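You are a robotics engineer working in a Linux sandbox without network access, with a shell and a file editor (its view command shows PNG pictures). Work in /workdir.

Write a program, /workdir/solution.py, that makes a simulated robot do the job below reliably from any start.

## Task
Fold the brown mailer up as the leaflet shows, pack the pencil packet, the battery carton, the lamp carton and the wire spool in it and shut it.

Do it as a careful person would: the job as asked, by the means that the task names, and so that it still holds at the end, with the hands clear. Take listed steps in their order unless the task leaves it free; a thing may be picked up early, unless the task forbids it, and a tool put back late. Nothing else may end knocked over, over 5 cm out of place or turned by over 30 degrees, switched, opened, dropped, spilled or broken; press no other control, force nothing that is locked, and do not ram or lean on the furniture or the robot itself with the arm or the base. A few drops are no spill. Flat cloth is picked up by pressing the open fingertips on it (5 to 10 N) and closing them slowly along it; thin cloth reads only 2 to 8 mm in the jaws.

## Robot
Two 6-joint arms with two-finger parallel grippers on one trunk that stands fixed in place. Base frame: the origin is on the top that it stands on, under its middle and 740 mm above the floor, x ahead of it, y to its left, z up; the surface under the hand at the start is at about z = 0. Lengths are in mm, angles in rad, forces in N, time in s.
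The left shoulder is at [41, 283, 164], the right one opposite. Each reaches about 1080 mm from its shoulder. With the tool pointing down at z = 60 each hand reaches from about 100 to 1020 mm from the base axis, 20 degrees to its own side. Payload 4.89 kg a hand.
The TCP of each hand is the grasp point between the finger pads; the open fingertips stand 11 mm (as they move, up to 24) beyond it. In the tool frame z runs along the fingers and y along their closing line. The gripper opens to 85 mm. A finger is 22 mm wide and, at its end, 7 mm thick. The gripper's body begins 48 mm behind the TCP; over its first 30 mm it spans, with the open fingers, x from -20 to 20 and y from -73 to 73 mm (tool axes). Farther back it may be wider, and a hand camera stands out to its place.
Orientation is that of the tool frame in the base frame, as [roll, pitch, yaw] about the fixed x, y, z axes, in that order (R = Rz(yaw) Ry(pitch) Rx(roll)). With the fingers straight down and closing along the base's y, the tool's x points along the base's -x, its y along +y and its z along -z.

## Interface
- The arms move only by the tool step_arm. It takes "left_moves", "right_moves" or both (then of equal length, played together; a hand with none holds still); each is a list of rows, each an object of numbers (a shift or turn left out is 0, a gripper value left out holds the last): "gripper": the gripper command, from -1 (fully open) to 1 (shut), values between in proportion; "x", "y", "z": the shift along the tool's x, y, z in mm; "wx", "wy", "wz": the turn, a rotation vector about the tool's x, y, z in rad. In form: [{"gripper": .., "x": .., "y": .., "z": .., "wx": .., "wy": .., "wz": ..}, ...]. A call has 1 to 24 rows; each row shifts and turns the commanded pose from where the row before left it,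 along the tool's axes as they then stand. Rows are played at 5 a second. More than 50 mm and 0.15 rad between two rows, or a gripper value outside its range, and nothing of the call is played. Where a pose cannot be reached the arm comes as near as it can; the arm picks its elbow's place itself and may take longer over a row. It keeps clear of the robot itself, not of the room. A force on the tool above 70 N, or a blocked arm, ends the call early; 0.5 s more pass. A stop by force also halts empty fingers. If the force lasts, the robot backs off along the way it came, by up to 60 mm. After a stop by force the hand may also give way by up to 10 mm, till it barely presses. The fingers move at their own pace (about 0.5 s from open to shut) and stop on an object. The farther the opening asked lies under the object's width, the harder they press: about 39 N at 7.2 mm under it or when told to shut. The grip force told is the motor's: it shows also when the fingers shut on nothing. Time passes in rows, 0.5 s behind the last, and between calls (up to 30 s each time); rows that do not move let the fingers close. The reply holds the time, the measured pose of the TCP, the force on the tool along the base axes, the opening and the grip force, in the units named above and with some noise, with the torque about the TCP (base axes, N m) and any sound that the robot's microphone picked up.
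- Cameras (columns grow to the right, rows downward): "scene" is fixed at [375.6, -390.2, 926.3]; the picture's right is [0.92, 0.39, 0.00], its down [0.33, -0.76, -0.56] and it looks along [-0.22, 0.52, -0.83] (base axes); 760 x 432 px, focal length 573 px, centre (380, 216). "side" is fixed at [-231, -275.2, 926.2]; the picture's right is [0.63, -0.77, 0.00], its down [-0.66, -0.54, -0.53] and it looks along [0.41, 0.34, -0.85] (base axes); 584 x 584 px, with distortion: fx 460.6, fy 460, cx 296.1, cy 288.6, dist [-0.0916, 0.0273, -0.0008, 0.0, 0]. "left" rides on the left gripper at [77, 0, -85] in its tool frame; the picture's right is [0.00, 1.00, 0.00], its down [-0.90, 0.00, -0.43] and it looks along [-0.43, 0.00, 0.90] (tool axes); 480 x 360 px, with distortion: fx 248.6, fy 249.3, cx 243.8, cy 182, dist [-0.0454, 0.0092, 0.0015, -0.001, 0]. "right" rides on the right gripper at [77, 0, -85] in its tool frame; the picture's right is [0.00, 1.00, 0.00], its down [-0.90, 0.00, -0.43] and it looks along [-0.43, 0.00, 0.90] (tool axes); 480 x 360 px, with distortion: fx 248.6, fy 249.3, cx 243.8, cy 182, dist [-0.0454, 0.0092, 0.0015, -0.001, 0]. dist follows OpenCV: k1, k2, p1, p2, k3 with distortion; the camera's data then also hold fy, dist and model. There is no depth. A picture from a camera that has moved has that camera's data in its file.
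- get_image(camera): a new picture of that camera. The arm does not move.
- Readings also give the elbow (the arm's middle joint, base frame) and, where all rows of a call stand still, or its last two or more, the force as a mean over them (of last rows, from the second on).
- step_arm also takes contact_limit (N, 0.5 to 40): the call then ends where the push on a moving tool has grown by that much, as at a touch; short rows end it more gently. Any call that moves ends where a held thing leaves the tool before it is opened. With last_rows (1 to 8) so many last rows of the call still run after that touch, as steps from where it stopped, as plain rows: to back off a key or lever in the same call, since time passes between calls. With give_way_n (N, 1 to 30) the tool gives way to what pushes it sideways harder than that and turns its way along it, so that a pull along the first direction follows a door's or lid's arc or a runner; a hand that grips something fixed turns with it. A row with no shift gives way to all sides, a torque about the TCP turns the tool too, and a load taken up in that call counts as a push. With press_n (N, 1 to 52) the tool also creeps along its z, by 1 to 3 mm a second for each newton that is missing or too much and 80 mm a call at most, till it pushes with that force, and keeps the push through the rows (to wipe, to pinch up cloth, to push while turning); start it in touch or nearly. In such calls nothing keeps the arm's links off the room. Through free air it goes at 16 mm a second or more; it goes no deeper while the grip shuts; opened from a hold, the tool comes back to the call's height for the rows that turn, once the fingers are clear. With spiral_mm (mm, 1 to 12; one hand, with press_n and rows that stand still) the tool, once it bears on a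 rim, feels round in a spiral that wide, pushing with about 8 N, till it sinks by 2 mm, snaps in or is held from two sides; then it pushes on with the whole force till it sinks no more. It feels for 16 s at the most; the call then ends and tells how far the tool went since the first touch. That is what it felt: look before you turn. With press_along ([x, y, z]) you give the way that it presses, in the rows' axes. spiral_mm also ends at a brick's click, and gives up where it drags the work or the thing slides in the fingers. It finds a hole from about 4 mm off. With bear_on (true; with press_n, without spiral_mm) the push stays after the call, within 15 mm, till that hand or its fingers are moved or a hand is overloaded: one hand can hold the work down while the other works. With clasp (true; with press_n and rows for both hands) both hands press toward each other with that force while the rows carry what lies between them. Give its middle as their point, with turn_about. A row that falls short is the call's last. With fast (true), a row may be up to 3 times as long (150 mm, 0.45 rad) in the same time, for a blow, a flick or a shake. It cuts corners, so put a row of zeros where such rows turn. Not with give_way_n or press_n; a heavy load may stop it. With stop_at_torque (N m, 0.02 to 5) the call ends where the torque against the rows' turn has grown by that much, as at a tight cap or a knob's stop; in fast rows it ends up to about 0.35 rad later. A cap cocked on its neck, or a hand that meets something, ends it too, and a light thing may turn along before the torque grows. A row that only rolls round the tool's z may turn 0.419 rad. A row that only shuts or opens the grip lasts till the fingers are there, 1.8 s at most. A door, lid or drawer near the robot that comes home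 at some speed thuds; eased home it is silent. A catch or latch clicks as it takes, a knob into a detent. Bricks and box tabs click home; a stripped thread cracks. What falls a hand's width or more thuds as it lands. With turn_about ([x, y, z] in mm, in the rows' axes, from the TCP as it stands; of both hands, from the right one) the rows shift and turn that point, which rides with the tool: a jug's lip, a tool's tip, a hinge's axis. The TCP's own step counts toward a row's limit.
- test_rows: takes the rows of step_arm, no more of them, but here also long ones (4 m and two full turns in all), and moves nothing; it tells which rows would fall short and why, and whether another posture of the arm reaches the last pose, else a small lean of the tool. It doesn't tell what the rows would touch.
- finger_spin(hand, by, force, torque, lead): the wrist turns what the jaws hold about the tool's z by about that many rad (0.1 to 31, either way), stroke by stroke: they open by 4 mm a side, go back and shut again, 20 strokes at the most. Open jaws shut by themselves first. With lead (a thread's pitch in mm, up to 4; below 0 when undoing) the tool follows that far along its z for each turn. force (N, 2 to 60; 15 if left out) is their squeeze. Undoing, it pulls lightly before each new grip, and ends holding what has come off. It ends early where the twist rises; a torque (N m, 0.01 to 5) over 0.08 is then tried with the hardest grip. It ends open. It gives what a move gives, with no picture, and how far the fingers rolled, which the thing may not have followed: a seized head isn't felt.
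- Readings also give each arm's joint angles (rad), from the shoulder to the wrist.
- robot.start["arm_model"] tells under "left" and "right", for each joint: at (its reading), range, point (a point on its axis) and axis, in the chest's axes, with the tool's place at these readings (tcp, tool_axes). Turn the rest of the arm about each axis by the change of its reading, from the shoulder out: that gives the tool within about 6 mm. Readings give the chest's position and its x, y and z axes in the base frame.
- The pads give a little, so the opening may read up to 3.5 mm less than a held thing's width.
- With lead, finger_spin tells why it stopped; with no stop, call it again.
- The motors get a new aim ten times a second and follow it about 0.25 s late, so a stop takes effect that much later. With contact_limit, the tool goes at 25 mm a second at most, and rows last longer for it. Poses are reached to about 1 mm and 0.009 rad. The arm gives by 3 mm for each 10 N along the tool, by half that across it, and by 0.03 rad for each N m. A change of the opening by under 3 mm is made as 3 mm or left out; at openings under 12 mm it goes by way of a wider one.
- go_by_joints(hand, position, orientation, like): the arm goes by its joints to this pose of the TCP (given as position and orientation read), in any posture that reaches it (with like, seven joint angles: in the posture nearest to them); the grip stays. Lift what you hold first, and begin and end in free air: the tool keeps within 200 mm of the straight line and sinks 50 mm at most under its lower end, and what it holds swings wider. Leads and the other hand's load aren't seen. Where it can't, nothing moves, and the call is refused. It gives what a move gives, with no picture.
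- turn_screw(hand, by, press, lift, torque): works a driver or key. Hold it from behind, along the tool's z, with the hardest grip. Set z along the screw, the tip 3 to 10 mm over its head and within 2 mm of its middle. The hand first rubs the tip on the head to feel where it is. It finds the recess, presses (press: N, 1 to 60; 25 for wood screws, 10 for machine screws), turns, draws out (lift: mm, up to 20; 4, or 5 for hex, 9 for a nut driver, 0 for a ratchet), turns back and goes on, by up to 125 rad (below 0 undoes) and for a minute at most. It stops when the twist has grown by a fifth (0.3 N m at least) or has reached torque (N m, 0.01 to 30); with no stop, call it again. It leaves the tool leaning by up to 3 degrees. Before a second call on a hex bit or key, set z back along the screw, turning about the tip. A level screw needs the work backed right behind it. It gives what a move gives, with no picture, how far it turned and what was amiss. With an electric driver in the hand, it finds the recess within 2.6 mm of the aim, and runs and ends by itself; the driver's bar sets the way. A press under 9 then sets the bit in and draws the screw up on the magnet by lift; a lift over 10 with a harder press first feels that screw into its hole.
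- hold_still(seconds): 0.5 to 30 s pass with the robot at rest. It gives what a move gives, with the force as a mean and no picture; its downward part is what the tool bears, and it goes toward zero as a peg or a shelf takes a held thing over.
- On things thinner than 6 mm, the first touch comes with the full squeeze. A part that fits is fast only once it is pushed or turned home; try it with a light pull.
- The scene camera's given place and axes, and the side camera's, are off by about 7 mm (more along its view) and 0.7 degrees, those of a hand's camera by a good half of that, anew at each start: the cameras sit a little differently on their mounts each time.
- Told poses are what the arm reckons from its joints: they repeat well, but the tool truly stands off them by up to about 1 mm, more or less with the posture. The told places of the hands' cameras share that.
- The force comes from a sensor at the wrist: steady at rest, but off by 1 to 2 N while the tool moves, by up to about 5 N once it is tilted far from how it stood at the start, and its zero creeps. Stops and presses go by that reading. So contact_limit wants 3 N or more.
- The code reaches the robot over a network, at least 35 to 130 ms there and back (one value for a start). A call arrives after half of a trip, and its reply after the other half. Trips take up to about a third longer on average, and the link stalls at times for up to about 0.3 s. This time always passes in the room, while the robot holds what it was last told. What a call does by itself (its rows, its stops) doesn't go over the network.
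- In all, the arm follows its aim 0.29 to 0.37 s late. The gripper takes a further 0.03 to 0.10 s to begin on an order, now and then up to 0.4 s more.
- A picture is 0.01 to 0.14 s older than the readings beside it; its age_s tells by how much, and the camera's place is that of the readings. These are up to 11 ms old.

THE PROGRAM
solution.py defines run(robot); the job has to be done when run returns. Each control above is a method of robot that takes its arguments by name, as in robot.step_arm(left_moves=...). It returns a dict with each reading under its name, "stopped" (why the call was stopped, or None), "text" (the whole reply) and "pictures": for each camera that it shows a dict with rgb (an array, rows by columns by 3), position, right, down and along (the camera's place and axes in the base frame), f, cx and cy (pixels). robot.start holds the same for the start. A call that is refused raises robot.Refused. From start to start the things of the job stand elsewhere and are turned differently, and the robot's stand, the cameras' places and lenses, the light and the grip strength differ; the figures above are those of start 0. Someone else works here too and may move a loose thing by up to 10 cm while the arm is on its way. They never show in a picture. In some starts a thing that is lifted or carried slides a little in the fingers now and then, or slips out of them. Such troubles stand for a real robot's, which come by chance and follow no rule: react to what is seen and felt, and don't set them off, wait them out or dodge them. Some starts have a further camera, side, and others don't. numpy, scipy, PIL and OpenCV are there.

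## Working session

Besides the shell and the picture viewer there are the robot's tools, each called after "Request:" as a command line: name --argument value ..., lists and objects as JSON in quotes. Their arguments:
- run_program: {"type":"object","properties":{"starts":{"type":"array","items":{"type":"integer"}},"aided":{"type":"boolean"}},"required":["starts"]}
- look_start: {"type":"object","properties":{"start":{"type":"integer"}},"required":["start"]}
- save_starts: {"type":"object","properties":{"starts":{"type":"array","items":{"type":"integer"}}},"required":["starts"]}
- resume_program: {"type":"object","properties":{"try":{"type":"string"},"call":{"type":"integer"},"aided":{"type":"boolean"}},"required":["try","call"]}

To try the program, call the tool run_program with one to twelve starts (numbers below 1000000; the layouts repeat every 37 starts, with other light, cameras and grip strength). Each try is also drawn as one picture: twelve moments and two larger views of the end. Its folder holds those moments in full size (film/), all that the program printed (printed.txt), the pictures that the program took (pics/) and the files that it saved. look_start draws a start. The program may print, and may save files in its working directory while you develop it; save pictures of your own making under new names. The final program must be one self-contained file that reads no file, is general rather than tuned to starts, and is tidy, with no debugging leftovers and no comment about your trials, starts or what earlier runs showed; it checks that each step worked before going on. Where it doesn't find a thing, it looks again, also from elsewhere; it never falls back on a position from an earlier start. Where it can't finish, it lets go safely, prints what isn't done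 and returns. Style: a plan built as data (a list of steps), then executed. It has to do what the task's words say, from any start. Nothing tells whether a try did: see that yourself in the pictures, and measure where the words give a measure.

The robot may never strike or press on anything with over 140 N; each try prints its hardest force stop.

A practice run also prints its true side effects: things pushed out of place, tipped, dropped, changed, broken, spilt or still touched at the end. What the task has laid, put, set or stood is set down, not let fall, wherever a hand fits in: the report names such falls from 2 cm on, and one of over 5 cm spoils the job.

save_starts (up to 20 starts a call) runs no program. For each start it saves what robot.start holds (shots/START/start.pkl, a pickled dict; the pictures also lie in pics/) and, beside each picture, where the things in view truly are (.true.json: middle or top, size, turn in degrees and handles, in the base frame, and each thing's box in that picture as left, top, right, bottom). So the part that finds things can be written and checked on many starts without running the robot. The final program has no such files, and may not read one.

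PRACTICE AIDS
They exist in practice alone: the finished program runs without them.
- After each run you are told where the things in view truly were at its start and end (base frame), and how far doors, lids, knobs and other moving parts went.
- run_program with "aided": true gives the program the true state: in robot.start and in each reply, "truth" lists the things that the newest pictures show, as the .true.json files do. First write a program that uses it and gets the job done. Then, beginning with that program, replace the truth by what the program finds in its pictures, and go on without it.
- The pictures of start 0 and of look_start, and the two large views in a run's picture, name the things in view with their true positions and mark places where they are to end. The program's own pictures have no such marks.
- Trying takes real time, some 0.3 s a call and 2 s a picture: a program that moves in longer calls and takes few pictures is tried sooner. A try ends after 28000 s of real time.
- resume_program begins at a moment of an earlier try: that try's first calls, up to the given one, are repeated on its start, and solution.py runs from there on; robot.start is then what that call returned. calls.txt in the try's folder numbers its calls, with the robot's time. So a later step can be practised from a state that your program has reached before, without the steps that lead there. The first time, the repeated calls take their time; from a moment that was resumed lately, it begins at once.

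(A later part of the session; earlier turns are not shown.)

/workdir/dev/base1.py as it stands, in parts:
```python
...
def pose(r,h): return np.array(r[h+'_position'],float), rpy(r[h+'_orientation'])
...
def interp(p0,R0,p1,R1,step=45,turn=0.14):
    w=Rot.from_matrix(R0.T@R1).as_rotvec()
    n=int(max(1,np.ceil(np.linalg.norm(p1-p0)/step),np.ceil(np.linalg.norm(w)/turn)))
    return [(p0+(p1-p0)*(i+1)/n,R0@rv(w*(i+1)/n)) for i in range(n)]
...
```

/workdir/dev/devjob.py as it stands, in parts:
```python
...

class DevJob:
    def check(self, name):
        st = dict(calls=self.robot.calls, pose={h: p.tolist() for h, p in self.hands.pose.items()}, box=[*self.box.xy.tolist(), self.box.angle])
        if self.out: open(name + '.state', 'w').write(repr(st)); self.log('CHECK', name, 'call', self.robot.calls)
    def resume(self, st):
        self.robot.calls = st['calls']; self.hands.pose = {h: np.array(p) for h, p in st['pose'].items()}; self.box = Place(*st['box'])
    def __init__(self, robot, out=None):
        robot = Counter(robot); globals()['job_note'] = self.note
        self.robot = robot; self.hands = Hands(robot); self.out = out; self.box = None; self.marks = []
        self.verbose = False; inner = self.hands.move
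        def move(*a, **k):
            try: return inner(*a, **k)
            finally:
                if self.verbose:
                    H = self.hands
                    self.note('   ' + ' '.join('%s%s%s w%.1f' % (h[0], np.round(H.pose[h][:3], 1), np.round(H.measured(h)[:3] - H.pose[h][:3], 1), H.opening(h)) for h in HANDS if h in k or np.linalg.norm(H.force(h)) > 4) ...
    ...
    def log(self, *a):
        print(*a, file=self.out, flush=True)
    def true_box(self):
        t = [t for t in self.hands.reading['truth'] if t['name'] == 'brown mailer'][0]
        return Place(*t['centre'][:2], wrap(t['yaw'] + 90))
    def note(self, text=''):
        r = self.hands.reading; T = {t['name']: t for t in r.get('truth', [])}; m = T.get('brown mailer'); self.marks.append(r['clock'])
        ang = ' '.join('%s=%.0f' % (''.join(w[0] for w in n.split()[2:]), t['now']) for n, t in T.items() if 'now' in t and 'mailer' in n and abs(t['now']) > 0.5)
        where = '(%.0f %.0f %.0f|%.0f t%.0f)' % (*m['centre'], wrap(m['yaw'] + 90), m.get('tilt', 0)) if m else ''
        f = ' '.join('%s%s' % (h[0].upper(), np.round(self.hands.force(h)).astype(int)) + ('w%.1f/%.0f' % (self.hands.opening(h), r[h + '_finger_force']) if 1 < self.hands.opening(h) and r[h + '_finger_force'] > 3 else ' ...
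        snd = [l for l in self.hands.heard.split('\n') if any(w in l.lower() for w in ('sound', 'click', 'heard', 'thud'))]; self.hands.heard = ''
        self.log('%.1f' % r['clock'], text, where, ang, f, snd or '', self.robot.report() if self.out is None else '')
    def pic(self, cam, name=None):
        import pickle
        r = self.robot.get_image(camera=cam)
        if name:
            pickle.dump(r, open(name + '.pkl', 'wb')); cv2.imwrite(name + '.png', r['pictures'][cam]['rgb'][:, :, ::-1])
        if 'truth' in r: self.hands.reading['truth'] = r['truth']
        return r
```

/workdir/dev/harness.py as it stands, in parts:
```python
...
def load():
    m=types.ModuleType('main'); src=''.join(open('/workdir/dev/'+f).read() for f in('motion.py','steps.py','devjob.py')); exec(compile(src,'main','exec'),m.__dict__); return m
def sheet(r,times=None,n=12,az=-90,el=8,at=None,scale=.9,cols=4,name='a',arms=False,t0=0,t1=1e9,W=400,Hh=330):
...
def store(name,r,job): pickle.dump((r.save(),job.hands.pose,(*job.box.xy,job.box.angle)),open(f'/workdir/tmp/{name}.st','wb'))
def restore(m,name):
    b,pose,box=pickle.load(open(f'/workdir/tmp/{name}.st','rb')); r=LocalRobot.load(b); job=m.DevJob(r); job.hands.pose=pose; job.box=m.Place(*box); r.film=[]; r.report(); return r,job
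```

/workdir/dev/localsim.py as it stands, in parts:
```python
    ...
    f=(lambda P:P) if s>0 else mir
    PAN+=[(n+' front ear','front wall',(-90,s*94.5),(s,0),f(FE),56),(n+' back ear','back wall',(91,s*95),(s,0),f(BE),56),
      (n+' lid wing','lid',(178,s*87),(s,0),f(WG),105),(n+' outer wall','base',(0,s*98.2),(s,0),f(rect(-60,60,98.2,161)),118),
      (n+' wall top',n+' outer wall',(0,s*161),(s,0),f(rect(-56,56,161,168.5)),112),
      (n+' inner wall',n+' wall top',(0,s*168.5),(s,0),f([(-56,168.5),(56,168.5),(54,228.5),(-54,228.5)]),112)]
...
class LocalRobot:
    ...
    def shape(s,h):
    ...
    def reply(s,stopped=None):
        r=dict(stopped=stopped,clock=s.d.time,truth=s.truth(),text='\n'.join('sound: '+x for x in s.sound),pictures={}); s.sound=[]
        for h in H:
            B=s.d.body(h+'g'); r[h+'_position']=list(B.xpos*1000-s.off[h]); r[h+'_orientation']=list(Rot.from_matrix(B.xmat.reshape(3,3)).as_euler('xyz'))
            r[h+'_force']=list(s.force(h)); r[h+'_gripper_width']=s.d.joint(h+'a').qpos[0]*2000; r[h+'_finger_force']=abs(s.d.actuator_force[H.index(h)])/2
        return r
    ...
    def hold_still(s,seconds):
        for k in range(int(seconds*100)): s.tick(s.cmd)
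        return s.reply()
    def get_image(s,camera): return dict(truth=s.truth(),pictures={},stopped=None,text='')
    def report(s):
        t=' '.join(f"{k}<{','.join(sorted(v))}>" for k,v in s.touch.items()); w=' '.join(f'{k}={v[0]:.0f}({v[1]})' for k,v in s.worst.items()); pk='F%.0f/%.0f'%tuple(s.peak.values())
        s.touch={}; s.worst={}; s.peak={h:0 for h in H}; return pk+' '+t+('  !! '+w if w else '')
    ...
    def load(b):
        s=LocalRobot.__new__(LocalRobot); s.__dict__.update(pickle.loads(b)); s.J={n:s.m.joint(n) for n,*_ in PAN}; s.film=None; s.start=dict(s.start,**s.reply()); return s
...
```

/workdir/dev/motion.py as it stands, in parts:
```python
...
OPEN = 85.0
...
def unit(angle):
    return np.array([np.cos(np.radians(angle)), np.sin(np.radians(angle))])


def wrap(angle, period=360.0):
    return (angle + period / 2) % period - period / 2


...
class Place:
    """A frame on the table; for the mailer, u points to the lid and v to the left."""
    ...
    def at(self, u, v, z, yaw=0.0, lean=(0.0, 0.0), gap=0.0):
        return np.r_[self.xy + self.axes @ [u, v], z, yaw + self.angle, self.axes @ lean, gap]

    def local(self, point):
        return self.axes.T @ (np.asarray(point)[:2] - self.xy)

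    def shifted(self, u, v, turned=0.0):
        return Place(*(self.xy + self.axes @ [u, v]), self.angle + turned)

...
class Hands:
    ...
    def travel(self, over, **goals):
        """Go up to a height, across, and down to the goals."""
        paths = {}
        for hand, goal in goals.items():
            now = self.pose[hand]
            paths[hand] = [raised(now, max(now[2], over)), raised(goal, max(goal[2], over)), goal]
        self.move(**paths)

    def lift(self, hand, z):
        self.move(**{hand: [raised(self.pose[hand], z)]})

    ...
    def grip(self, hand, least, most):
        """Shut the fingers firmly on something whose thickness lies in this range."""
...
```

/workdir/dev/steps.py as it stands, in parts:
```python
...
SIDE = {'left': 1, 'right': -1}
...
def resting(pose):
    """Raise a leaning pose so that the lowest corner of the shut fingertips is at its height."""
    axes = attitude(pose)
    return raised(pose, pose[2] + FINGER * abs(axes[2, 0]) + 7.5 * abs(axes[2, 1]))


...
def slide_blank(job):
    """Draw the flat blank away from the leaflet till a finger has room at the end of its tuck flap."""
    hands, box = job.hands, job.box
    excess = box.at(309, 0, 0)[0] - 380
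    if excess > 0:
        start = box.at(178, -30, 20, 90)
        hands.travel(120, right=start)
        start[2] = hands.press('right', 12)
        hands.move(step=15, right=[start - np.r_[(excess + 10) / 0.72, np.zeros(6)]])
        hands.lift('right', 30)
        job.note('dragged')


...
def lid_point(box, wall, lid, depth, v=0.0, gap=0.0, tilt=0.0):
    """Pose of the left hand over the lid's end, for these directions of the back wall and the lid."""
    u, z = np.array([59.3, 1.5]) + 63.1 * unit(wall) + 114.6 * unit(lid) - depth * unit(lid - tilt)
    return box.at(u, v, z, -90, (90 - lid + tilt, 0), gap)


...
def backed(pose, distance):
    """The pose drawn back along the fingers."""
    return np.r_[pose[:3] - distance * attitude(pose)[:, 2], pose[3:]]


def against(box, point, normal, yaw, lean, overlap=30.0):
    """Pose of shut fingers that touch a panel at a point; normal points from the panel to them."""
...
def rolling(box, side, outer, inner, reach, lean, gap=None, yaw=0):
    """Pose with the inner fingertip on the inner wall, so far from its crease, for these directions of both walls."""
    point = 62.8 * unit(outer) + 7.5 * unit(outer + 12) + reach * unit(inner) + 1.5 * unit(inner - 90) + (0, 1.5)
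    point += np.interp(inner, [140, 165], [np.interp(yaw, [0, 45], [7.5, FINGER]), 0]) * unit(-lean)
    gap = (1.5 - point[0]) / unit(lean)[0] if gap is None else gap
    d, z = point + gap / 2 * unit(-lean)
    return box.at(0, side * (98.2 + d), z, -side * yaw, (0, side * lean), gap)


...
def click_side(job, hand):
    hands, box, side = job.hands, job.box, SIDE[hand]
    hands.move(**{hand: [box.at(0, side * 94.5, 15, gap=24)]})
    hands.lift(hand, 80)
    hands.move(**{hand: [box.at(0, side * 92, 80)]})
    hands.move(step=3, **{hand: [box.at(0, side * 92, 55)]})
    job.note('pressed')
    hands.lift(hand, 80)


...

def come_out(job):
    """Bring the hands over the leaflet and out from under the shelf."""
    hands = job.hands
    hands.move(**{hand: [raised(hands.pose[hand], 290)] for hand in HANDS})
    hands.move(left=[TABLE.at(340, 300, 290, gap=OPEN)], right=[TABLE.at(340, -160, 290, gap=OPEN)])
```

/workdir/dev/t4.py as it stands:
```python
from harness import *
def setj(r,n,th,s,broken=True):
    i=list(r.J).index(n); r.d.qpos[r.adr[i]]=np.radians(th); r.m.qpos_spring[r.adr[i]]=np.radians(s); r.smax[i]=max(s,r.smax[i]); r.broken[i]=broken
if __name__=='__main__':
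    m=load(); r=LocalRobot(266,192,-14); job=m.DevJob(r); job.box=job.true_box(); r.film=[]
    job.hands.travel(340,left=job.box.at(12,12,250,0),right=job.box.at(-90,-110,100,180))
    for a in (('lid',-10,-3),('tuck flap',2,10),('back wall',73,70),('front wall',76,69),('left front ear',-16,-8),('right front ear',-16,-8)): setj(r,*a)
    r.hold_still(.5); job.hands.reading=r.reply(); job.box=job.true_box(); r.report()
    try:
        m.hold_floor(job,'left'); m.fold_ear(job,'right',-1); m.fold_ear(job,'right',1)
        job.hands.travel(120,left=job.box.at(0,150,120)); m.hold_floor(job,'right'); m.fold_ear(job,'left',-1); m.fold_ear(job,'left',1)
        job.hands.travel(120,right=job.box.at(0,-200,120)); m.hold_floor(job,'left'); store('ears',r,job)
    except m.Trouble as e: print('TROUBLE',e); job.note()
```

```bash
cd /workdir/dev
python3 - <<'E'
s=open('steps.py').read()
s=s.replace("""    hands.move(**{hand: [box.at(0, side * 92, 80)]})
    hands.move(step=3, **{hand: [box.at(0, side * 92, 55)]})
""","""    hands.move(**{hand: [box.at(0, side * 87, 80)]})
    hands.move(step=3, **{hand: [box.at(0, side * 87, 55)]})
""")
s=s.replace("def come_out",'''HINGE = np.array([61.0, 64.6])      # the lid's crease on the upright back wall
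LID = 114.6


def hold_lid(job, hand):
    """Slip the fingers down over the tuck flap and take the lid by its end, upright."""
    hands, box, side = job.hands, job.box, SIDE[hand]

    def over(u, z, gap):
        return box.at(u, side * 58, z, -90 * side, (0, 8 * side), gap)

    top = HINGE[1] + LID
    hands.travel(top + 70, **{hand: over(82, top + 70, OPEN)})
    hands.move(step=15, **{hand: [over(82, top + 25, OPEN)]})
    hands.move(step=5, **{hand: [over(72, top + 20, 45), over(HINGE[0], top + 15, 14)]})
    hands.move(step=6, **{hand: [over(HINGE[0], top - 11, 14)]})
    hands.grip(hand, 1.5, 6)
    job.note('lid held')


def fold_wing(job, hand):
    """Push a wing of the upright lid round its crease and press it flat on the lid."""
    hands, box, side = job.hands, job.box, SIDE[hand]
    axes = np.array([[0, side, 0], [-1, 0, 0]])

    def finger(angle):
        point = (HINGE[0], side * 87, HINGE[1] + 68) + 41 * unit(angle) @ axes
        lean = (np.interp(angle, [30, 120], [0, -18]), side * np.interp(angle, [60, 150], [20, 12]))
        return against(box, point, unit(angle - 90) @ axes, 0, lean, 18)

    hands.travel(190, **{hand: finger(-28)})
    hands.move(step=15, **{hand: [finger(angle) for angle in np.linspace(-8, 178, 12)]})
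    job.note('wing pushed')
    hands.move(step=15, **{hand: [finger(angle) for angle in (150, 128, 110, 90, 68)] + [backed(finger(55), 60)]})
    job.note('wing left')


def leave_lid(job, hand):
    hands = job.hands
    hands.move(**{hand: [np.r_[hands.pose[hand][:6], 50]]})
    hands.lift(hand, 250)


def flap_point(lid, flap, reach):
    """(u, z) of a point on the tuck flap, for these directions of the lid and the flap."""
    return HINGE + LID * unit(lid) + reach * unit(flap)


def steady_box(job):
    """Bear on the outer edge of the left wall, clear of the lid's way."""
    hands, box = job.hands, job.box
    hands.travel(110, left=box.at(-10, 102, 80, -90, (0, 24)))
    hands.move(step=3, left=[box.at(-10, 102, 58, -90, (0, 24))])
    hands.pressing.add('left')
    job.note('steadied')


def bend_flap(job):
    """With the right fingers on the tuck flap alone, tip the lid back and the flap forward."""
    hands, box = job.hands, job.box

    def holding(lid, flap, gap=0.0, reach=26):
        u, z = flap_point(lid, flap, reach)
        return box.at(u, -40, z, 90, (90 - flap, 0), gap)

    hands.move(right=[np.r_[hands.pose['right'][:6], 14]])
    hands.move(step=10, right=[holding(90, 90, 14)])
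    hands.grip('right', 1.5, 6)
    job.note('flap held')
    steady_box(job)
    hands.move(step=14, right=[holding(90 - 62 * share, 90 + 56 * share) for share in np.linspace(0.125, 1, 8)])
    job.note('flap bent')
    hands.move(step=14, right=[holding(lid, flap) for lid, flap in ((45, 140), (60, 135), (75, 135))])
    hands.move(right=[holding(75, 135, 40)])
    hands.move(right=[holding(75, 135, 40, 85)])
    job.note('flap left')


def closing(box, lid, bend, reach, lean):
    """Pose with one fingertip on the outside of the bent tuck flap and the other behind or on the lid."""
    point = flap_point(lid, lid + bend, reach) + 1.5 * unit(lid + bend - 90)
    across = unit(-lean)
    slope = across @ unit(lid - 90)
    gap = min(62.0, (1.5 - (point - HINGE) @ unit(lid - 90)) / max(slope, 0.01))
    u, z = point + gap / 2 * across
    return box.at(u, -25, z, 90, (lean, 0), gap)


def shut_lid(job):
    hands, box = job.hands, job.box
    way = [(62, 50, 40, 10), (80, 60, 40, 10), (95, 66, 40, 10), (108, 76, 40, 8), (118, 90, 39, 4), (126, 102, 37, -2), (135, 110, 35, -8), (145, 112, 33, -14), (153, 112, 31, -18), (159, 111, 29, -20)]
    first = closing(box, *way[0]) + np.r_[box.axes @ (28, 0), np.zeros(5)]
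    hands.travel(255, right=first)
    for point in way:
        hands.move(step=10, right=[closing(box, *point)]); job.note(str(point))


def come_out''')
open('steps.py','w').write(s)
E
cat > t8.py <<'E'
from t4 import *
m=load(); r=LocalRobot(247,63,-18); job=m.DevJob(r); job.box=job.true_box(); r.film=[]
job.hands.travel(340,left=job.box.at(0,130,250,-90),right=job.box.at(0,-130,250,0))
A=[('lid',-12,-3),('tuck flap',14,22),('back wall',88,68),('front wall',88,68)]
for s in('left','right'):
    A+=[(s+' front ear',89.5,80),(s+' back ear',89.5,80),(s+' outer wall',90,50),(s+' wall top',90,50),(s+' inner wall',90,55)]
    for k in '012': r.d.eq_active[r.m.equality(s+k).id]=1
for a in A: setj(r,*a)
for (n,(sz,*_)),(u,v) in zip(ITEMS.items(),((4,60),(22,0),(4,-60),(-30,0))):
    a=r.m.jnt_qposadr[r.m.body(n).jntadr[0]]; r.d.qpos[a:a+3]=job.box.at(u,v,3.1+sz[2]/2)[:3]/1000; r.d.qpos[a+3:a+7]=[np.cos(np.radians(-9)),0,0,np.sin(np.radians(-9))]
r.hold_still(.5); job.hands.reading=r.reply(); job.box=job.true_box(); r.report(); store('packed',r,job)
E
python3 t8.py; cat > t9.py <<'E' 
from t4 import *
m=load(); r,job=restore(m,'packed'); m.DevJob.hide=True
try:
    m.hold_lid(job,'left'); m.fold_wing(job,'right'); m.leave_lid(job,'left'); job.hands.move(left=[job.box.at(60,170,250,0)]); m.hold_lid(job,'right'); m.fold_wing(job,'left'); store('wings',r,job)
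    m.bend_flap(job); store('flap',r,job); m.shut_lid(job)
except m.Trouble as e: print('TROUBLE',e); job.note()
E
python3 - <<'E'
s=open('/workdir/dev/devjob.py').read()
s=s.replace("and abs(t['now']) > 0.5)","and abs(t['now']) > 0.5 and not (self.hide and ('wall' in n or 'ear' in n) and abs(t['now'] - 90) < 6.5))").replace("class DevJob:\n","class DevJob:\n    hide = False\n")
open('/workdir/dev/devjob.py','w').write(s)
E
python3 t9.py
```

```text
12.7 lid held (247 63 1|-18 t0) fw=79 l=2 L[1 0 2]w2.6/39 R[0 0 0]  F2/0 tuck flap<llnk,lpad> lid<lpad>
17.9 wing pushed (248 63 2|-17 t0) fw=79 l=6 tf=-1 rlw=170 L[12  6  2]w3.1/39 R[-13  -6  -3]  F14/14 lid<lpad> tuck flap<lpad> right lid wing<rbrk,rpad>
21.2 wing left (248 63 1|-18 t0) fw=79 l=1 rlw=96 L[1 1 2]w2.6/39 R[0 0 0]  F13/13 lid<lpad> tuck flap<lpad> right lid wing<rbrk,rpad>
36.2 lid held (248 63 1|-18 t0) fw=79 l=1 rlw=96 L[0 0 0] R[0 0 2]w2.6/39  F1/2 lid<lpad,rpad> tuck flap<lpad,rlnk,rpad>
41.4 wing pushed (248 62 2|-19 t0) fw=79 l=5 tf=-1 llw=170 rlw=95 L[-7 12 -3] R[  6 -12   2]w3.0/39  F14/14 lid<rpad> tuck flap<rpad> left lid wing<lbrk,lpad>
44.7 wing left (248 63 1|-18 t0) fw=79 l=1 llw=96 rlw=95 L[0 0 0] R[ 0 -1  2]w2.6/39  F13/13 lid<rpad> tuck flap<rpad> left lid wing<lbrk,lpad>
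TROUBLE the right fingers shut to -2 mm
48.2  (236 67 3|-18 t1) fw=79 l=-2 tf=5 llw=95 rlw=95 L[0 0 0] R[ 0  0 -1]  F0/2 lid<rpad> tuck flap<rpad>
```

```bash
cd /workdir/dev; cat > t10.py <<'E' 
from t4 import *
m=load(); r,job=restore(m,'wings'); m.DevJob.hide=True; job.verbose=int(sys.argv[1])
try:
    m.bend_flap(job); store('flap',r,job); m.shut_lid(job)
except m.Trouble as e: print('TROUBLE',e); job.note()
sheet(r,None,n=12,az=-108,el=5,scale=.9,at=[20,0,130],W=300,Hh=280,cols=4)
E
python3 t10.py 10
```

```text
45.6    r[287.  -11.  168.2][ 0. -0. -0.] w14.0  (248 63 1|-18 t0) fw=79 l=1 tf=12 llw=96 rlw=95 L[0 0 0] R[0 0 0]  F0/1 lid<rpad> tuck flap<rpad>
47.3    r[292.6   6.1 205.2][-0. -0. -0.] w14.0  (248 63 1|-18 t0) fw=79 l=3 tf=13 llw=96 rlw=95 L[0 0 0] R[0 0 0]  F0/0 lid<rpad> tuck flap<rpad>
48.2    r[292.6   6.1 205.2][ 0.  -0.  -0.3] w-1.7  (236 67 3|-18 t1) fw=79 l=-2 tf=5 llw=95 rlw=95 L[0 0 0] R[ 0  0 -1]  F0/2 tuck flap<rpad>
TROUBLE the right fingers shut to -2 mm
48.2  (236 67 3|-18 t1) fw=79 l=-2 tf=5 llw=95 rlw=95 L[0 0 0] R[ 0  0 -1]  F0/0 
```

```bash
cd /workdir; python3 - <<'E'
import json,glob,collections,numpy as np
D=collections.defaultdict(list)
for s in range(20):
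    seen={}
    for f in glob.glob(f'shots/{s}/pics/*.true.json'):
        for t in json.load(open(f))['things']: seen[t['name']]=t
    for n in ('pencil packet','battery carton','lamp carton','wire spool','brown mailer'):
        if n in seen: D[n].append([*seen[n]['centre'],seen[n]['yaw'],*seen[n]['size']])
for n,v in D.items(): v=np.array(v); print(n,len(v),v.min(0),v.max(0))
P=[np.array(D[n]) for n in ('pencil packet','battery carton','lamp carton','wire spool')]
for a,b in zip(P,P[1:]): print((a-b)[:,:2].min(0),(a-b)[:,:2].max(0))
E
cd dev; python3 - <<'E'
s=open('steps.py').read()
s=s.replace("HINGE = np.array",'''ITEMS = {'pencil packet': (94, 32, 17), 'lamp carton': (60, 36, 18), 'battery carton': (53, 30, 19), 'wire spool': (40, 40, 19)}


def pack(job, name, u, v, tilt):
    hands, box = job.hands, job.box
    width = ITEMS[name][1]
    item = job.find(name)

    def holding(place, z, gap=0.0):
        return resting(place.at(0, 0, z, 0, (-tilt, 0), gap))

    hands.travel(110, right=holding(item, 60, width + 14))
    hands.move(step=15, right=[holding(item, 8, width + 14)])
    hands.grip('right', width - 4, width + 3)
    job.note('gripped ' + name)
    hands.carrying = True
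    hands.travel(120, right=holding(box.shifted(u, v), 85))
    hands.move(step=20, right=[holding(box.shifted(u, v), 14)])
    hands.move(step=3, touch=5, right=[holding(box.shifted(u, v), 3)])
    job.note('down %.1f' % hands.pose['right'][2])
    hands.carrying = False
    hands.move(right=[np.r_[hands.pose['right'][:6], width + 9]])
    hands.lift('right', 90)


def spread(job):
    """Push the two packed things apart with the backs of the fingers."""
    hands, box = job.hands, job.box
    hands.move(right=[box.at(4, 1.5, 90)])
    hands.move(step=15, right=[box.at(4, 1.5, 13)])
    hands.move(right=[box.at(4, 1.5, 13, gap=gap) for gap in (20, 40, 64)])
    job.note('spread')
    hands.move(right=[box.at(4, 1.5, 13, gap=50)])
    hands.lift('right', 90)


HINGE = np.array''')
open('steps.py','w').write(s)
s=open('devjob.py').read()
s=s.replace("    def note(self","""    def find(self, name):
        t = [t for t in self.pic('side')['truth'] if t['name'] == name][0]
        return Place(*t['centre'][:2], 90 + (wrap(t['yaw'] - 90, 180) if 'spool' not in name else 0))
    def items(self):
        for t in self.hands.reading['truth']:
            if t['name'] in ITEMS: self.log('   ', t['name'], np.round(self.true_box().local(t['centre'])), t['centre'][2], round(wrap(t['yaw'] - self.box.angle, 180)), t.get('tilt'))
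    def note(self""")
open('devjob.py','w').write(s)
E
./mk 053 tray <<'E'
job.hide=True; job.pic('side'); job.box=job.true_box(); box=job.box
hands.move(left=[box.at(0,200,200,0)])
hands.move(right=[np.r_[hands.pose['right'][:6],24]]); hands.lift('right',80); hands.move(right=[box.at(0,-87,80)]); hands.move(step=3,right=[box.at(0,-87,55)]); job.note('repressed'); hands.lift('right',90)
pack(job,'pencil packet',4,31,0); pack(job,'lamp carton',4,-30,0); job.pic('right','r0'); job.items(); spread(job); job.items()
pack(job,'battery carton',24,1,9); pack(job,'wire spool',-29,1,0); job.pic('right','r1'); job.items(); job.check('packed'); job.pic('side')
hands.move(right=[box.at(0,-150,200,0)])
hold_lid(job,'left'); fold_wing(job,'right'); leave_lid(job,'left'); hands.move(left=[job.box.at(60,170,250,0)]); hold_lid(job,'right'); fold_wing(job,'left'); job.check('wings')
bend_flap(job); job.check('flap'); shut_lid(job); job.check('tucked')
E
```

```text
pencil packet 20 [ 207. -182.   13.  -88.   94.   32.   17.] [ 232. -141.   13.  -86.   94.   32.   17.]
battery carton 20 [ 145. -171.   14.  -96.   53.   30.   19.] [ 169. -128.   14.  -94.   53.   30.   19.]
lamp carton 20 [  82. -194.   13.  -85.   60.   36.   18.] [ 107. -149.   13.  -83.   60.   36.   18.]
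wire spool 20 [  17. -177.   14.  -91.   40.   40.   19.] [  41. -131.   14.  -89.   40.   40.   19.]
brown mailer 20 [  49.  160.    2. -128.  196.  118.    3.] [158. 240.   2. -73. 196. 118.   3.]
[ 62. -14.] [ 63. -11.]
[62. 21.] [64. 23.]
[ 64. -19.] [ 66. -17.]
```

Request:
resume_program --try "053_start2" --call 200 --aided true

```text
start 2: the program ran to its end; ended at 457 s after 18 calls; force stops 0; side effects: none; picture: runs/054_start2/film.png
truly, at the start (base frame, mm): brown mailer middle [158.0, 210.0, 2.0], turned -99.0 degrees; pencil packet middle [211.0, -168.0, 13.0], turned -87.0 degrees; brown mailer inside top [162.0, 209.0, 3.0], turned -99.0 degrees; battery carton middle [149.0, -156.0, 14.0], turned -95.0 degrees; lamp carton middle [86.0, -178.0, 13.0], turned -84.0 degrees; wire spool middle [21.0, -159.0, 14.0], turned -90.0 degrees; mailer leaflet middle [551.0, 135.0, 133.0], turned -109.0 degrees; brown mailer tuck flap middle [420.0, 169.0, 2.0], turned to -0.0 degrees (shut 90.0, open 0.0); brown mailer lid middle [335.0, 182.0, 2.0], turned to -0.0 degrees (shut 90.0, open 0.0); brown mailer left lid wing middle [353.0, 291.0, 2.0], turned to 0.0 degrees (shut 90.0, open 0.0); brown mailer right lid wing middle [319.0, 73.0, 2.0], turned to 0.0 degrees (shut 90.0, open 0.0); calculator middle [620.0, -475.0, 10.0], turned -102.0 degrees; brown mailer back wall middle [248.0, 196.0, 2.0], turned to -0.0 degrees (shut 90.0, open 0.0); brown mailer left back ear middle [265.0, 316.0, 2.0], turned to 0.0 degrees (shut 90.0, open 0.0); brown mailer right back ear middle [227.0, 76.0, 2.0], turned to 0.0 degrees (shut 90.0, open 0.0); orange t-shirt middle [359.0, -441.0, 39.0], its own corners (two of the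 hem, then the upper outer ends) [[419.0, -417.0, 5.0], [368.0, -464.0, 5.0], [251.0, -430.0, 5.0], [334.0, -402.0, 5.0]], the middle of its top edge [343.0, -419.0, 80.0], 17% lying open
truly, at the end (base frame, mm): brown mailer middle [245.0, 62.0, 2.0], turned -108.0 degrees; pencil packet middle [260.0, 92.0, 12.0], turned 162.0 degrees; brown mailer inside top [249.0, 60.0, 3.0], turned -108.0 degrees; battery carton middle [149.0, -156.0, 14.0], turned -95.0 degrees; lamp carton middle [86.0, -178.0, 13.0], turned -84.0 degrees; wire spool middle [21.0, -159.0, 14.0], turned -90.0 degrees; brown mailer right wall top middle [217.0, -29.0, 64.0], turned to 93.4 degrees (shut 90.0, open 0.0); brown mailer right outer wall middle [216.0, -32.0, 33.0], turned to 89.6 degrees (shut 90.0, open 0.0); brown mailer right inner wall middle [218.0, -26.0, 33.0], turned to 85.9 degrees (shut 90.0, open 0.0); goods tray middle [116.0, -168.0, 6.0], turned -90.0 degrees; brown mailer right lid wing middle [285.0, -67.0, 120.0], turned to 0.3 degrees (shut 90.0, open 0.0); brown mailer left lid wing middle [351.0, 144.0, 120.0], turned to 0.3 degrees (shut 90.0, open 0.0); brown mailer left wall top middle [274.0, 152.0, 64.0], turned to 93.7 degrees (shut 90.0, open 0.0); brown mailer front wall middle [189.0, 79.0, 33.0], turned to 89.3 degrees (shut 90.0, open 0.0); brown mailer left outer wall middle [275.0, 155.0, 33.0], turned to 89.6 degrees (shut 90.0, open 0.0); brown mailer tuck flap middle [330.0, 35.0, 202.0], turned to 22.7 degrees (shut 90.0, open 0.0)
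truly, parts that move: brown mailer tuck flap turns from 90 (shut) to 0 (open) degrees: -0 at the start, -0 to 22.7 on the way, 22.7 at the end; brown mailer lid turns from 90 (shut) to 0 (open) degrees: -0 at the start, -26.2 to -0 on the way, -15.5 at the end; brown mailer left lid wing turns from 90 (shut) to 0 (open) degrees: 0 at the start, 0 to 0.3 on the way, 0.3 at the end; brown mailer right lid wing turns from 90 (shut) to 0 (open) degrees: 0 at the start, 0 to 0.3 on the way, 0.3 at the end; brown mailer back wall turns from 90 (shut) to 0 (open) degrees: -0 at the start, -0 to 89.2 on the way, 89.2 at the end; brown mailer left back ear turns from 90 (shut) to 0 (open) degrees: 0 at the start, 0 to 172 on the way, 89.5 at the end; brown mailer right back ear turns from 90 (shut) to 0 (open) degrees: 0 at the start, 0 to 89.5 on the way, 89.5 at the end; brown mailer right inner wall turns from 90 (shut) to 0 (open) degrees: 105.7 at the start, 85.8 to 105.7 on the way, 85.9 at the end
```

```bash
cd /workdir; dev/L
```

```text
432.9 repressed (245 61 2|-18 t0) l=-12 tf=15 L[0 0 0] R[-1  1 13]  
441.9 gripped pencil packet (245 60 2|-18 t0)  L[1 0 0] R[1 0 0]w31.2/45  
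450.0 down 4.6 (245 61 2|-18 t0) l=-26 L[0 0 0] R[1 0 1]w31.2/45  
TROUBLE stopped in row 16 (right hand): the arm was blocked (forearm on something outside); the commanded pose is now the measured one ["right joints allow a turn about the tool's z of: [3.142, -2.793]", 'the right forearm leant on something, up to 58 N', 'hardest press of base, trunk or arm so far: 34 N']
456.7 trouble (245 62 2|-18 t0)  L[0 0 0] R[1 0 0]  
```

```bash
cd /workdir; tail -8 runs/054*/calls.txt; dev/S | tr '\n' ' '; python3 -c "
import cv2,glob,numpy as np
d=sorted(glob.glob('runs/*'))[-1]
a=cv2.imread(d+'/film.png'); cv2.imwrite('tmp/a.png',a[400:])"
```

```text
211 441.9 s step_arm
212 446.6 s step_arm
213 448.2 s step_arm
214 450.0 s step_arm
215 451.0 s step_arm
216 452.1 s step_arm
217 452.2 s get_image
218 456.7 s step_arm
00_322s.png 01_340s.png 02_340s.png 03_358s.png 04_378s.png 05_378s.png 06_398s.png 07_398s.png 08_420s.png 09_447s.png 10_447s.png 11_457s.png 
```

View /workdir/tmp/a.png

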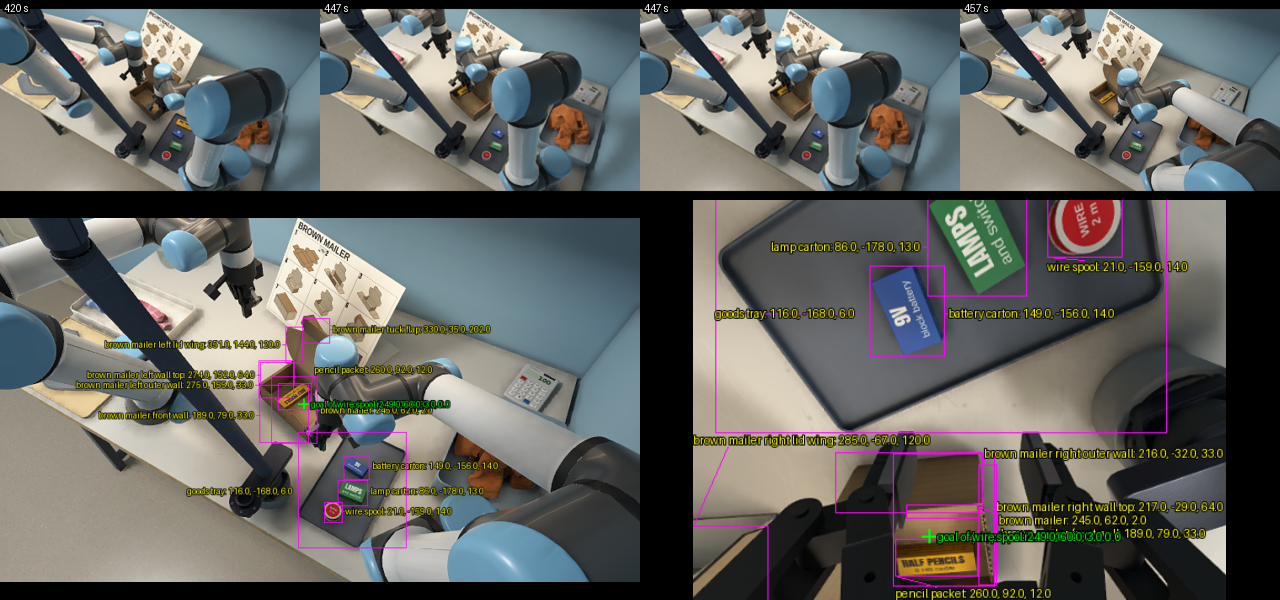

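```bash
cd /workdir/dev; cat > ../solution.py <<'E'
import cv2
def run(robot):
    f=open('log.txt','w')
    print(robot.start['text'],file=f)
    for c in ('scene','side'):
        r=robot.get_image(camera=c); cv2.imwrite(c+'.png',r['pictures'][c]['rgb'][:,:,::-1])
E
```

```text
(no output)
```

Request:
resume_program --try "054_start2" --call 218

```text
start 2: the program ran to its end; ended at 457 s after 2 calls; force stops 0; side effects: none; picture: runs/055_start2/film.png
truly, at the start (base frame, mm): brown mailer middle [158.0, 210.0, 2.0], turned -99.0 degrees; pencil packet middle [211.0, -168.0, 13.0], turned -87.0 degrees; brown mailer inside top [162.0, 209.0, 3.0], turned -99.0 degrees; battery carton middle [149.0, -156.0, 14.0], turned -95.0 degrees; lamp carton middle [86.0, -178.0, 13.0], turned -84.0 degrees; wire spool middle [21.0, -159.0, 14.0], turned -90.0 degrees; mailer leaflet middle [551.0, 135.0, 133.0], turned -109.0 degrees; brown mailer tuck flap middle [420.0, 169.0, 2.0], turned to -0.0 degrees (shut 90.0, open 0.0); brown mailer lid middle [335.0, 182.0, 2.0], turned to -0.0 degrees (shut 90.0, open 0.0); brown mailer left lid wing middle [353.0, 291.0, 2.0], turned to 0.0 degrees (shut 90.0, open 0.0); brown mailer right lid wing middle [319.0, 73.0, 2.0], turned to 0.0 degrees (shut 90.0, open 0.0); calculator middle [620.0, -475.0, 10.0], turned -102.0 degrees; brown mailer back wall middle [248.0, 196.0, 2.0], turned to -0.0 degrees (shut 90.0, open 0.0); brown mailer left back ear middle [265.0, 316.0, 2.0], turned to 0.0 degrees (shut 90.0, open 0.0); brown mailer right back ear middle [227.0, 76.0, 2.0], turned to 0.0 degrees (shut 90.0, open 0.0); orange t-shirt middle [359.0, -441.0, 39.0], its own corners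 (two of the hem, then the upper outer ends) [[419.0, -417.0, 5.0], [368.0, -464.0, 5.0], [251.0, -430.0, 5.0], [334.0, -402.0, 5.0]], the middle of its top edge [343.0, -419.0, 80.0], 17% lying open
truly, at the end (base frame, mm): brown mailer middle [245.0, 62.0, 2.0], turned -108.0 degrees; pencil packet middle [260.0, 92.0, 12.0], turned 162.0 degrees; brown mailer inside top [249.0, 60.0, 3.0], turned -108.0 degrees; battery carton middle [149.0, -156.0, 14.0], turned -95.0 degrees; lamp carton middle [86.0, -178.0, 13.0], turned -84.0 degrees; wire spool middle [21.0, -159.0, 14.0], turned -90.0 degrees; brown mailer right wall top middle [217.0, -29.0, 64.0], turned to 93.4 degrees (shut 90.0, open 0.0); brown mailer right outer wall middle [216.0, -32.0, 33.0], turned to 89.6 degrees (shut 90.0, open 0.0); brown mailer right inner wall middle [218.0, -26.0, 33.0], turned to 85.9 degrees (shut 90.0, open 0.0); goods tray middle [116.0, -168.0, 6.0], turned -90.0 degrees; brown mailer right lid wing middle [285.0, -67.0, 120.0], turned to 0.3 degrees (shut 90.0, open 0.0); brown mailer left lid wing middle [351.0, 144.0, 120.0], turned to 0.3 degrees (shut 90.0, open 0.0); brown mailer right back ear middle [248.0, -39.0, 32.0], turned to 89.5 degrees (shut 90.0, open 0.0); brown mailer left wall top middle [274.0, 152.0, 64.0], turned to 93.7 degrees (shut 90.0, open 0.0); brown mailer front wall middle [189.0, 79.0, 33.0], turned to 89.3 degrees (shut 90.0, open 0.0); brown mailer left outer wall middle [275.0, 155.0, 33.0], turned to 89.6 degrees (shut 90.0, open 0.0)
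truly, parts that move: brown mailer tuck flap turns from 90 (shut) to 0 (open) degrees: -0 at the start, -0 to 22.7 on the way, 22.7 at the end; brown mailer lid turns from 90 (shut) to 0 (open) degrees: -0 at the start, -26.2 to -0 on the way, -15.5 at the end; brown mailer left lid wing turns from 90 (shut) to 0 (open) degrees: 0 at the start, 0 to 0.3 on the way, 0.3 at the end; brown mailer right lid wing turns from 90 (shut) to 0 (open) degrees: 0 at the start, 0 to 0.3 on the way, 0.3 at the end; brown mailer back wall turns from 90 (shut) to 0 (open) degrees: -0 at the start, -0 to 89.2 on the way, 89.2 at the end; brown mailer left back ear turns from 90 (shut) to 0 (open) degrees: 0 at the start, 0 to 0 on the way, 0 at the end; brown mailer right back ear turns from 90 (shut) to 0 (open) degrees: 0 at the start, 0 to 89.6 on the way, 89.5 at the end; brown mailer right wall top turns from 90 (shut) to 0 (open) degrees: 85.1 at the start, 84.7 to 94.6 on the way, 93.4 at the end
```

```bash
cd /workdir; dev/L; python3 -c "
import cv2,glob,numpy as np
d=sorted(glob.glob('runs/*'))[-1]
a=cv2.imread(d+'/scene.png'); b=cv2.imread(d+'/side.png'); h=500
cv2.imwrite('tmp/a.png',np.hstack([cv2.resize(x,(x.shape[1]*h//x.shape[0],h)) for x in (a,b)]))"
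```

```text
clock: 456.7
left_position: [308.8, 252.6, 223.9]
left_orientation: [-3.141, 0.0, 2.824]
left_force: [0.5, 0.1, 0.0]
left_ft_torque: [-0.02, 0.08, 0.0]
left_gripper_width: 0.0
left_finger_force: 32.5
left_joint angles: [0.129, -0.539, 0.0, 2.271, 1.731, 1.571, -0.187]
left_elbow: [-158.1, 441.0, 529.2]
right_position: [134.0, -93.0, 130.3]
right_orientation: [3.141, -0.005, -2.011]
right_force: [0.8, 0.3, 0.1]
right_ft_torque: [-0.02, 0.1, -0.04]
right_gripper_width: 50.1
right_finger_force: 0.2
right_joint angles: [0.937, -0.314, 0.0, 2.407, 2.087, 1.571, -0.194]
right_elbow: [-23.1, -521.9, 568.2]
right joints allow a turn about the tool's z of: [3.142, -2.793]
the right forearm leant on something, up to 58 N
chest position: [-0.0, 0.0, 164.0]
chest axes: [[1.0, 0.0, 0.0], [0.0, 1.0, 0.0], [0.0, 0.0, 1.0]]
hardest press of base, trunk or arm so far: 34 N
stops so far: 1
stopped in row 16 (right hand): the arm was blocked (forearm on something outside); the commanded pose is now the measured one
```

View /workdir/tmp/a.png

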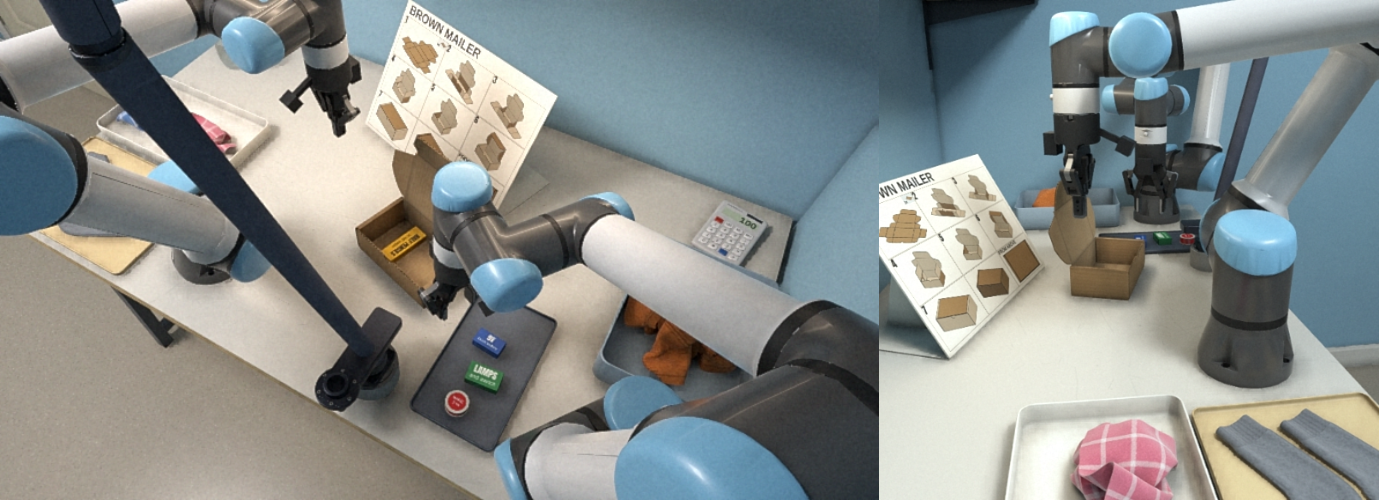

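```bash
cd /workdir; python3 -c "
import cv2,glob,numpy as np
ims=[]
for s in range(20):
    f=glob.glob(f'shots/{s}/pics/*scene.png')[0]; a=cv2.resize(cv2.imread(f),(320,182),interpolation=cv2.INTER_AREA); cv2.putText(a,str(s),(4,16),0,.6,(0,255,255),2); ims.append(a)
cv2.imwrite('tmp/a.png',np.vstack([np.hstack(ims[i:i+4]) for i in range(0,20,4)]))"
```

```text
(no output)
```

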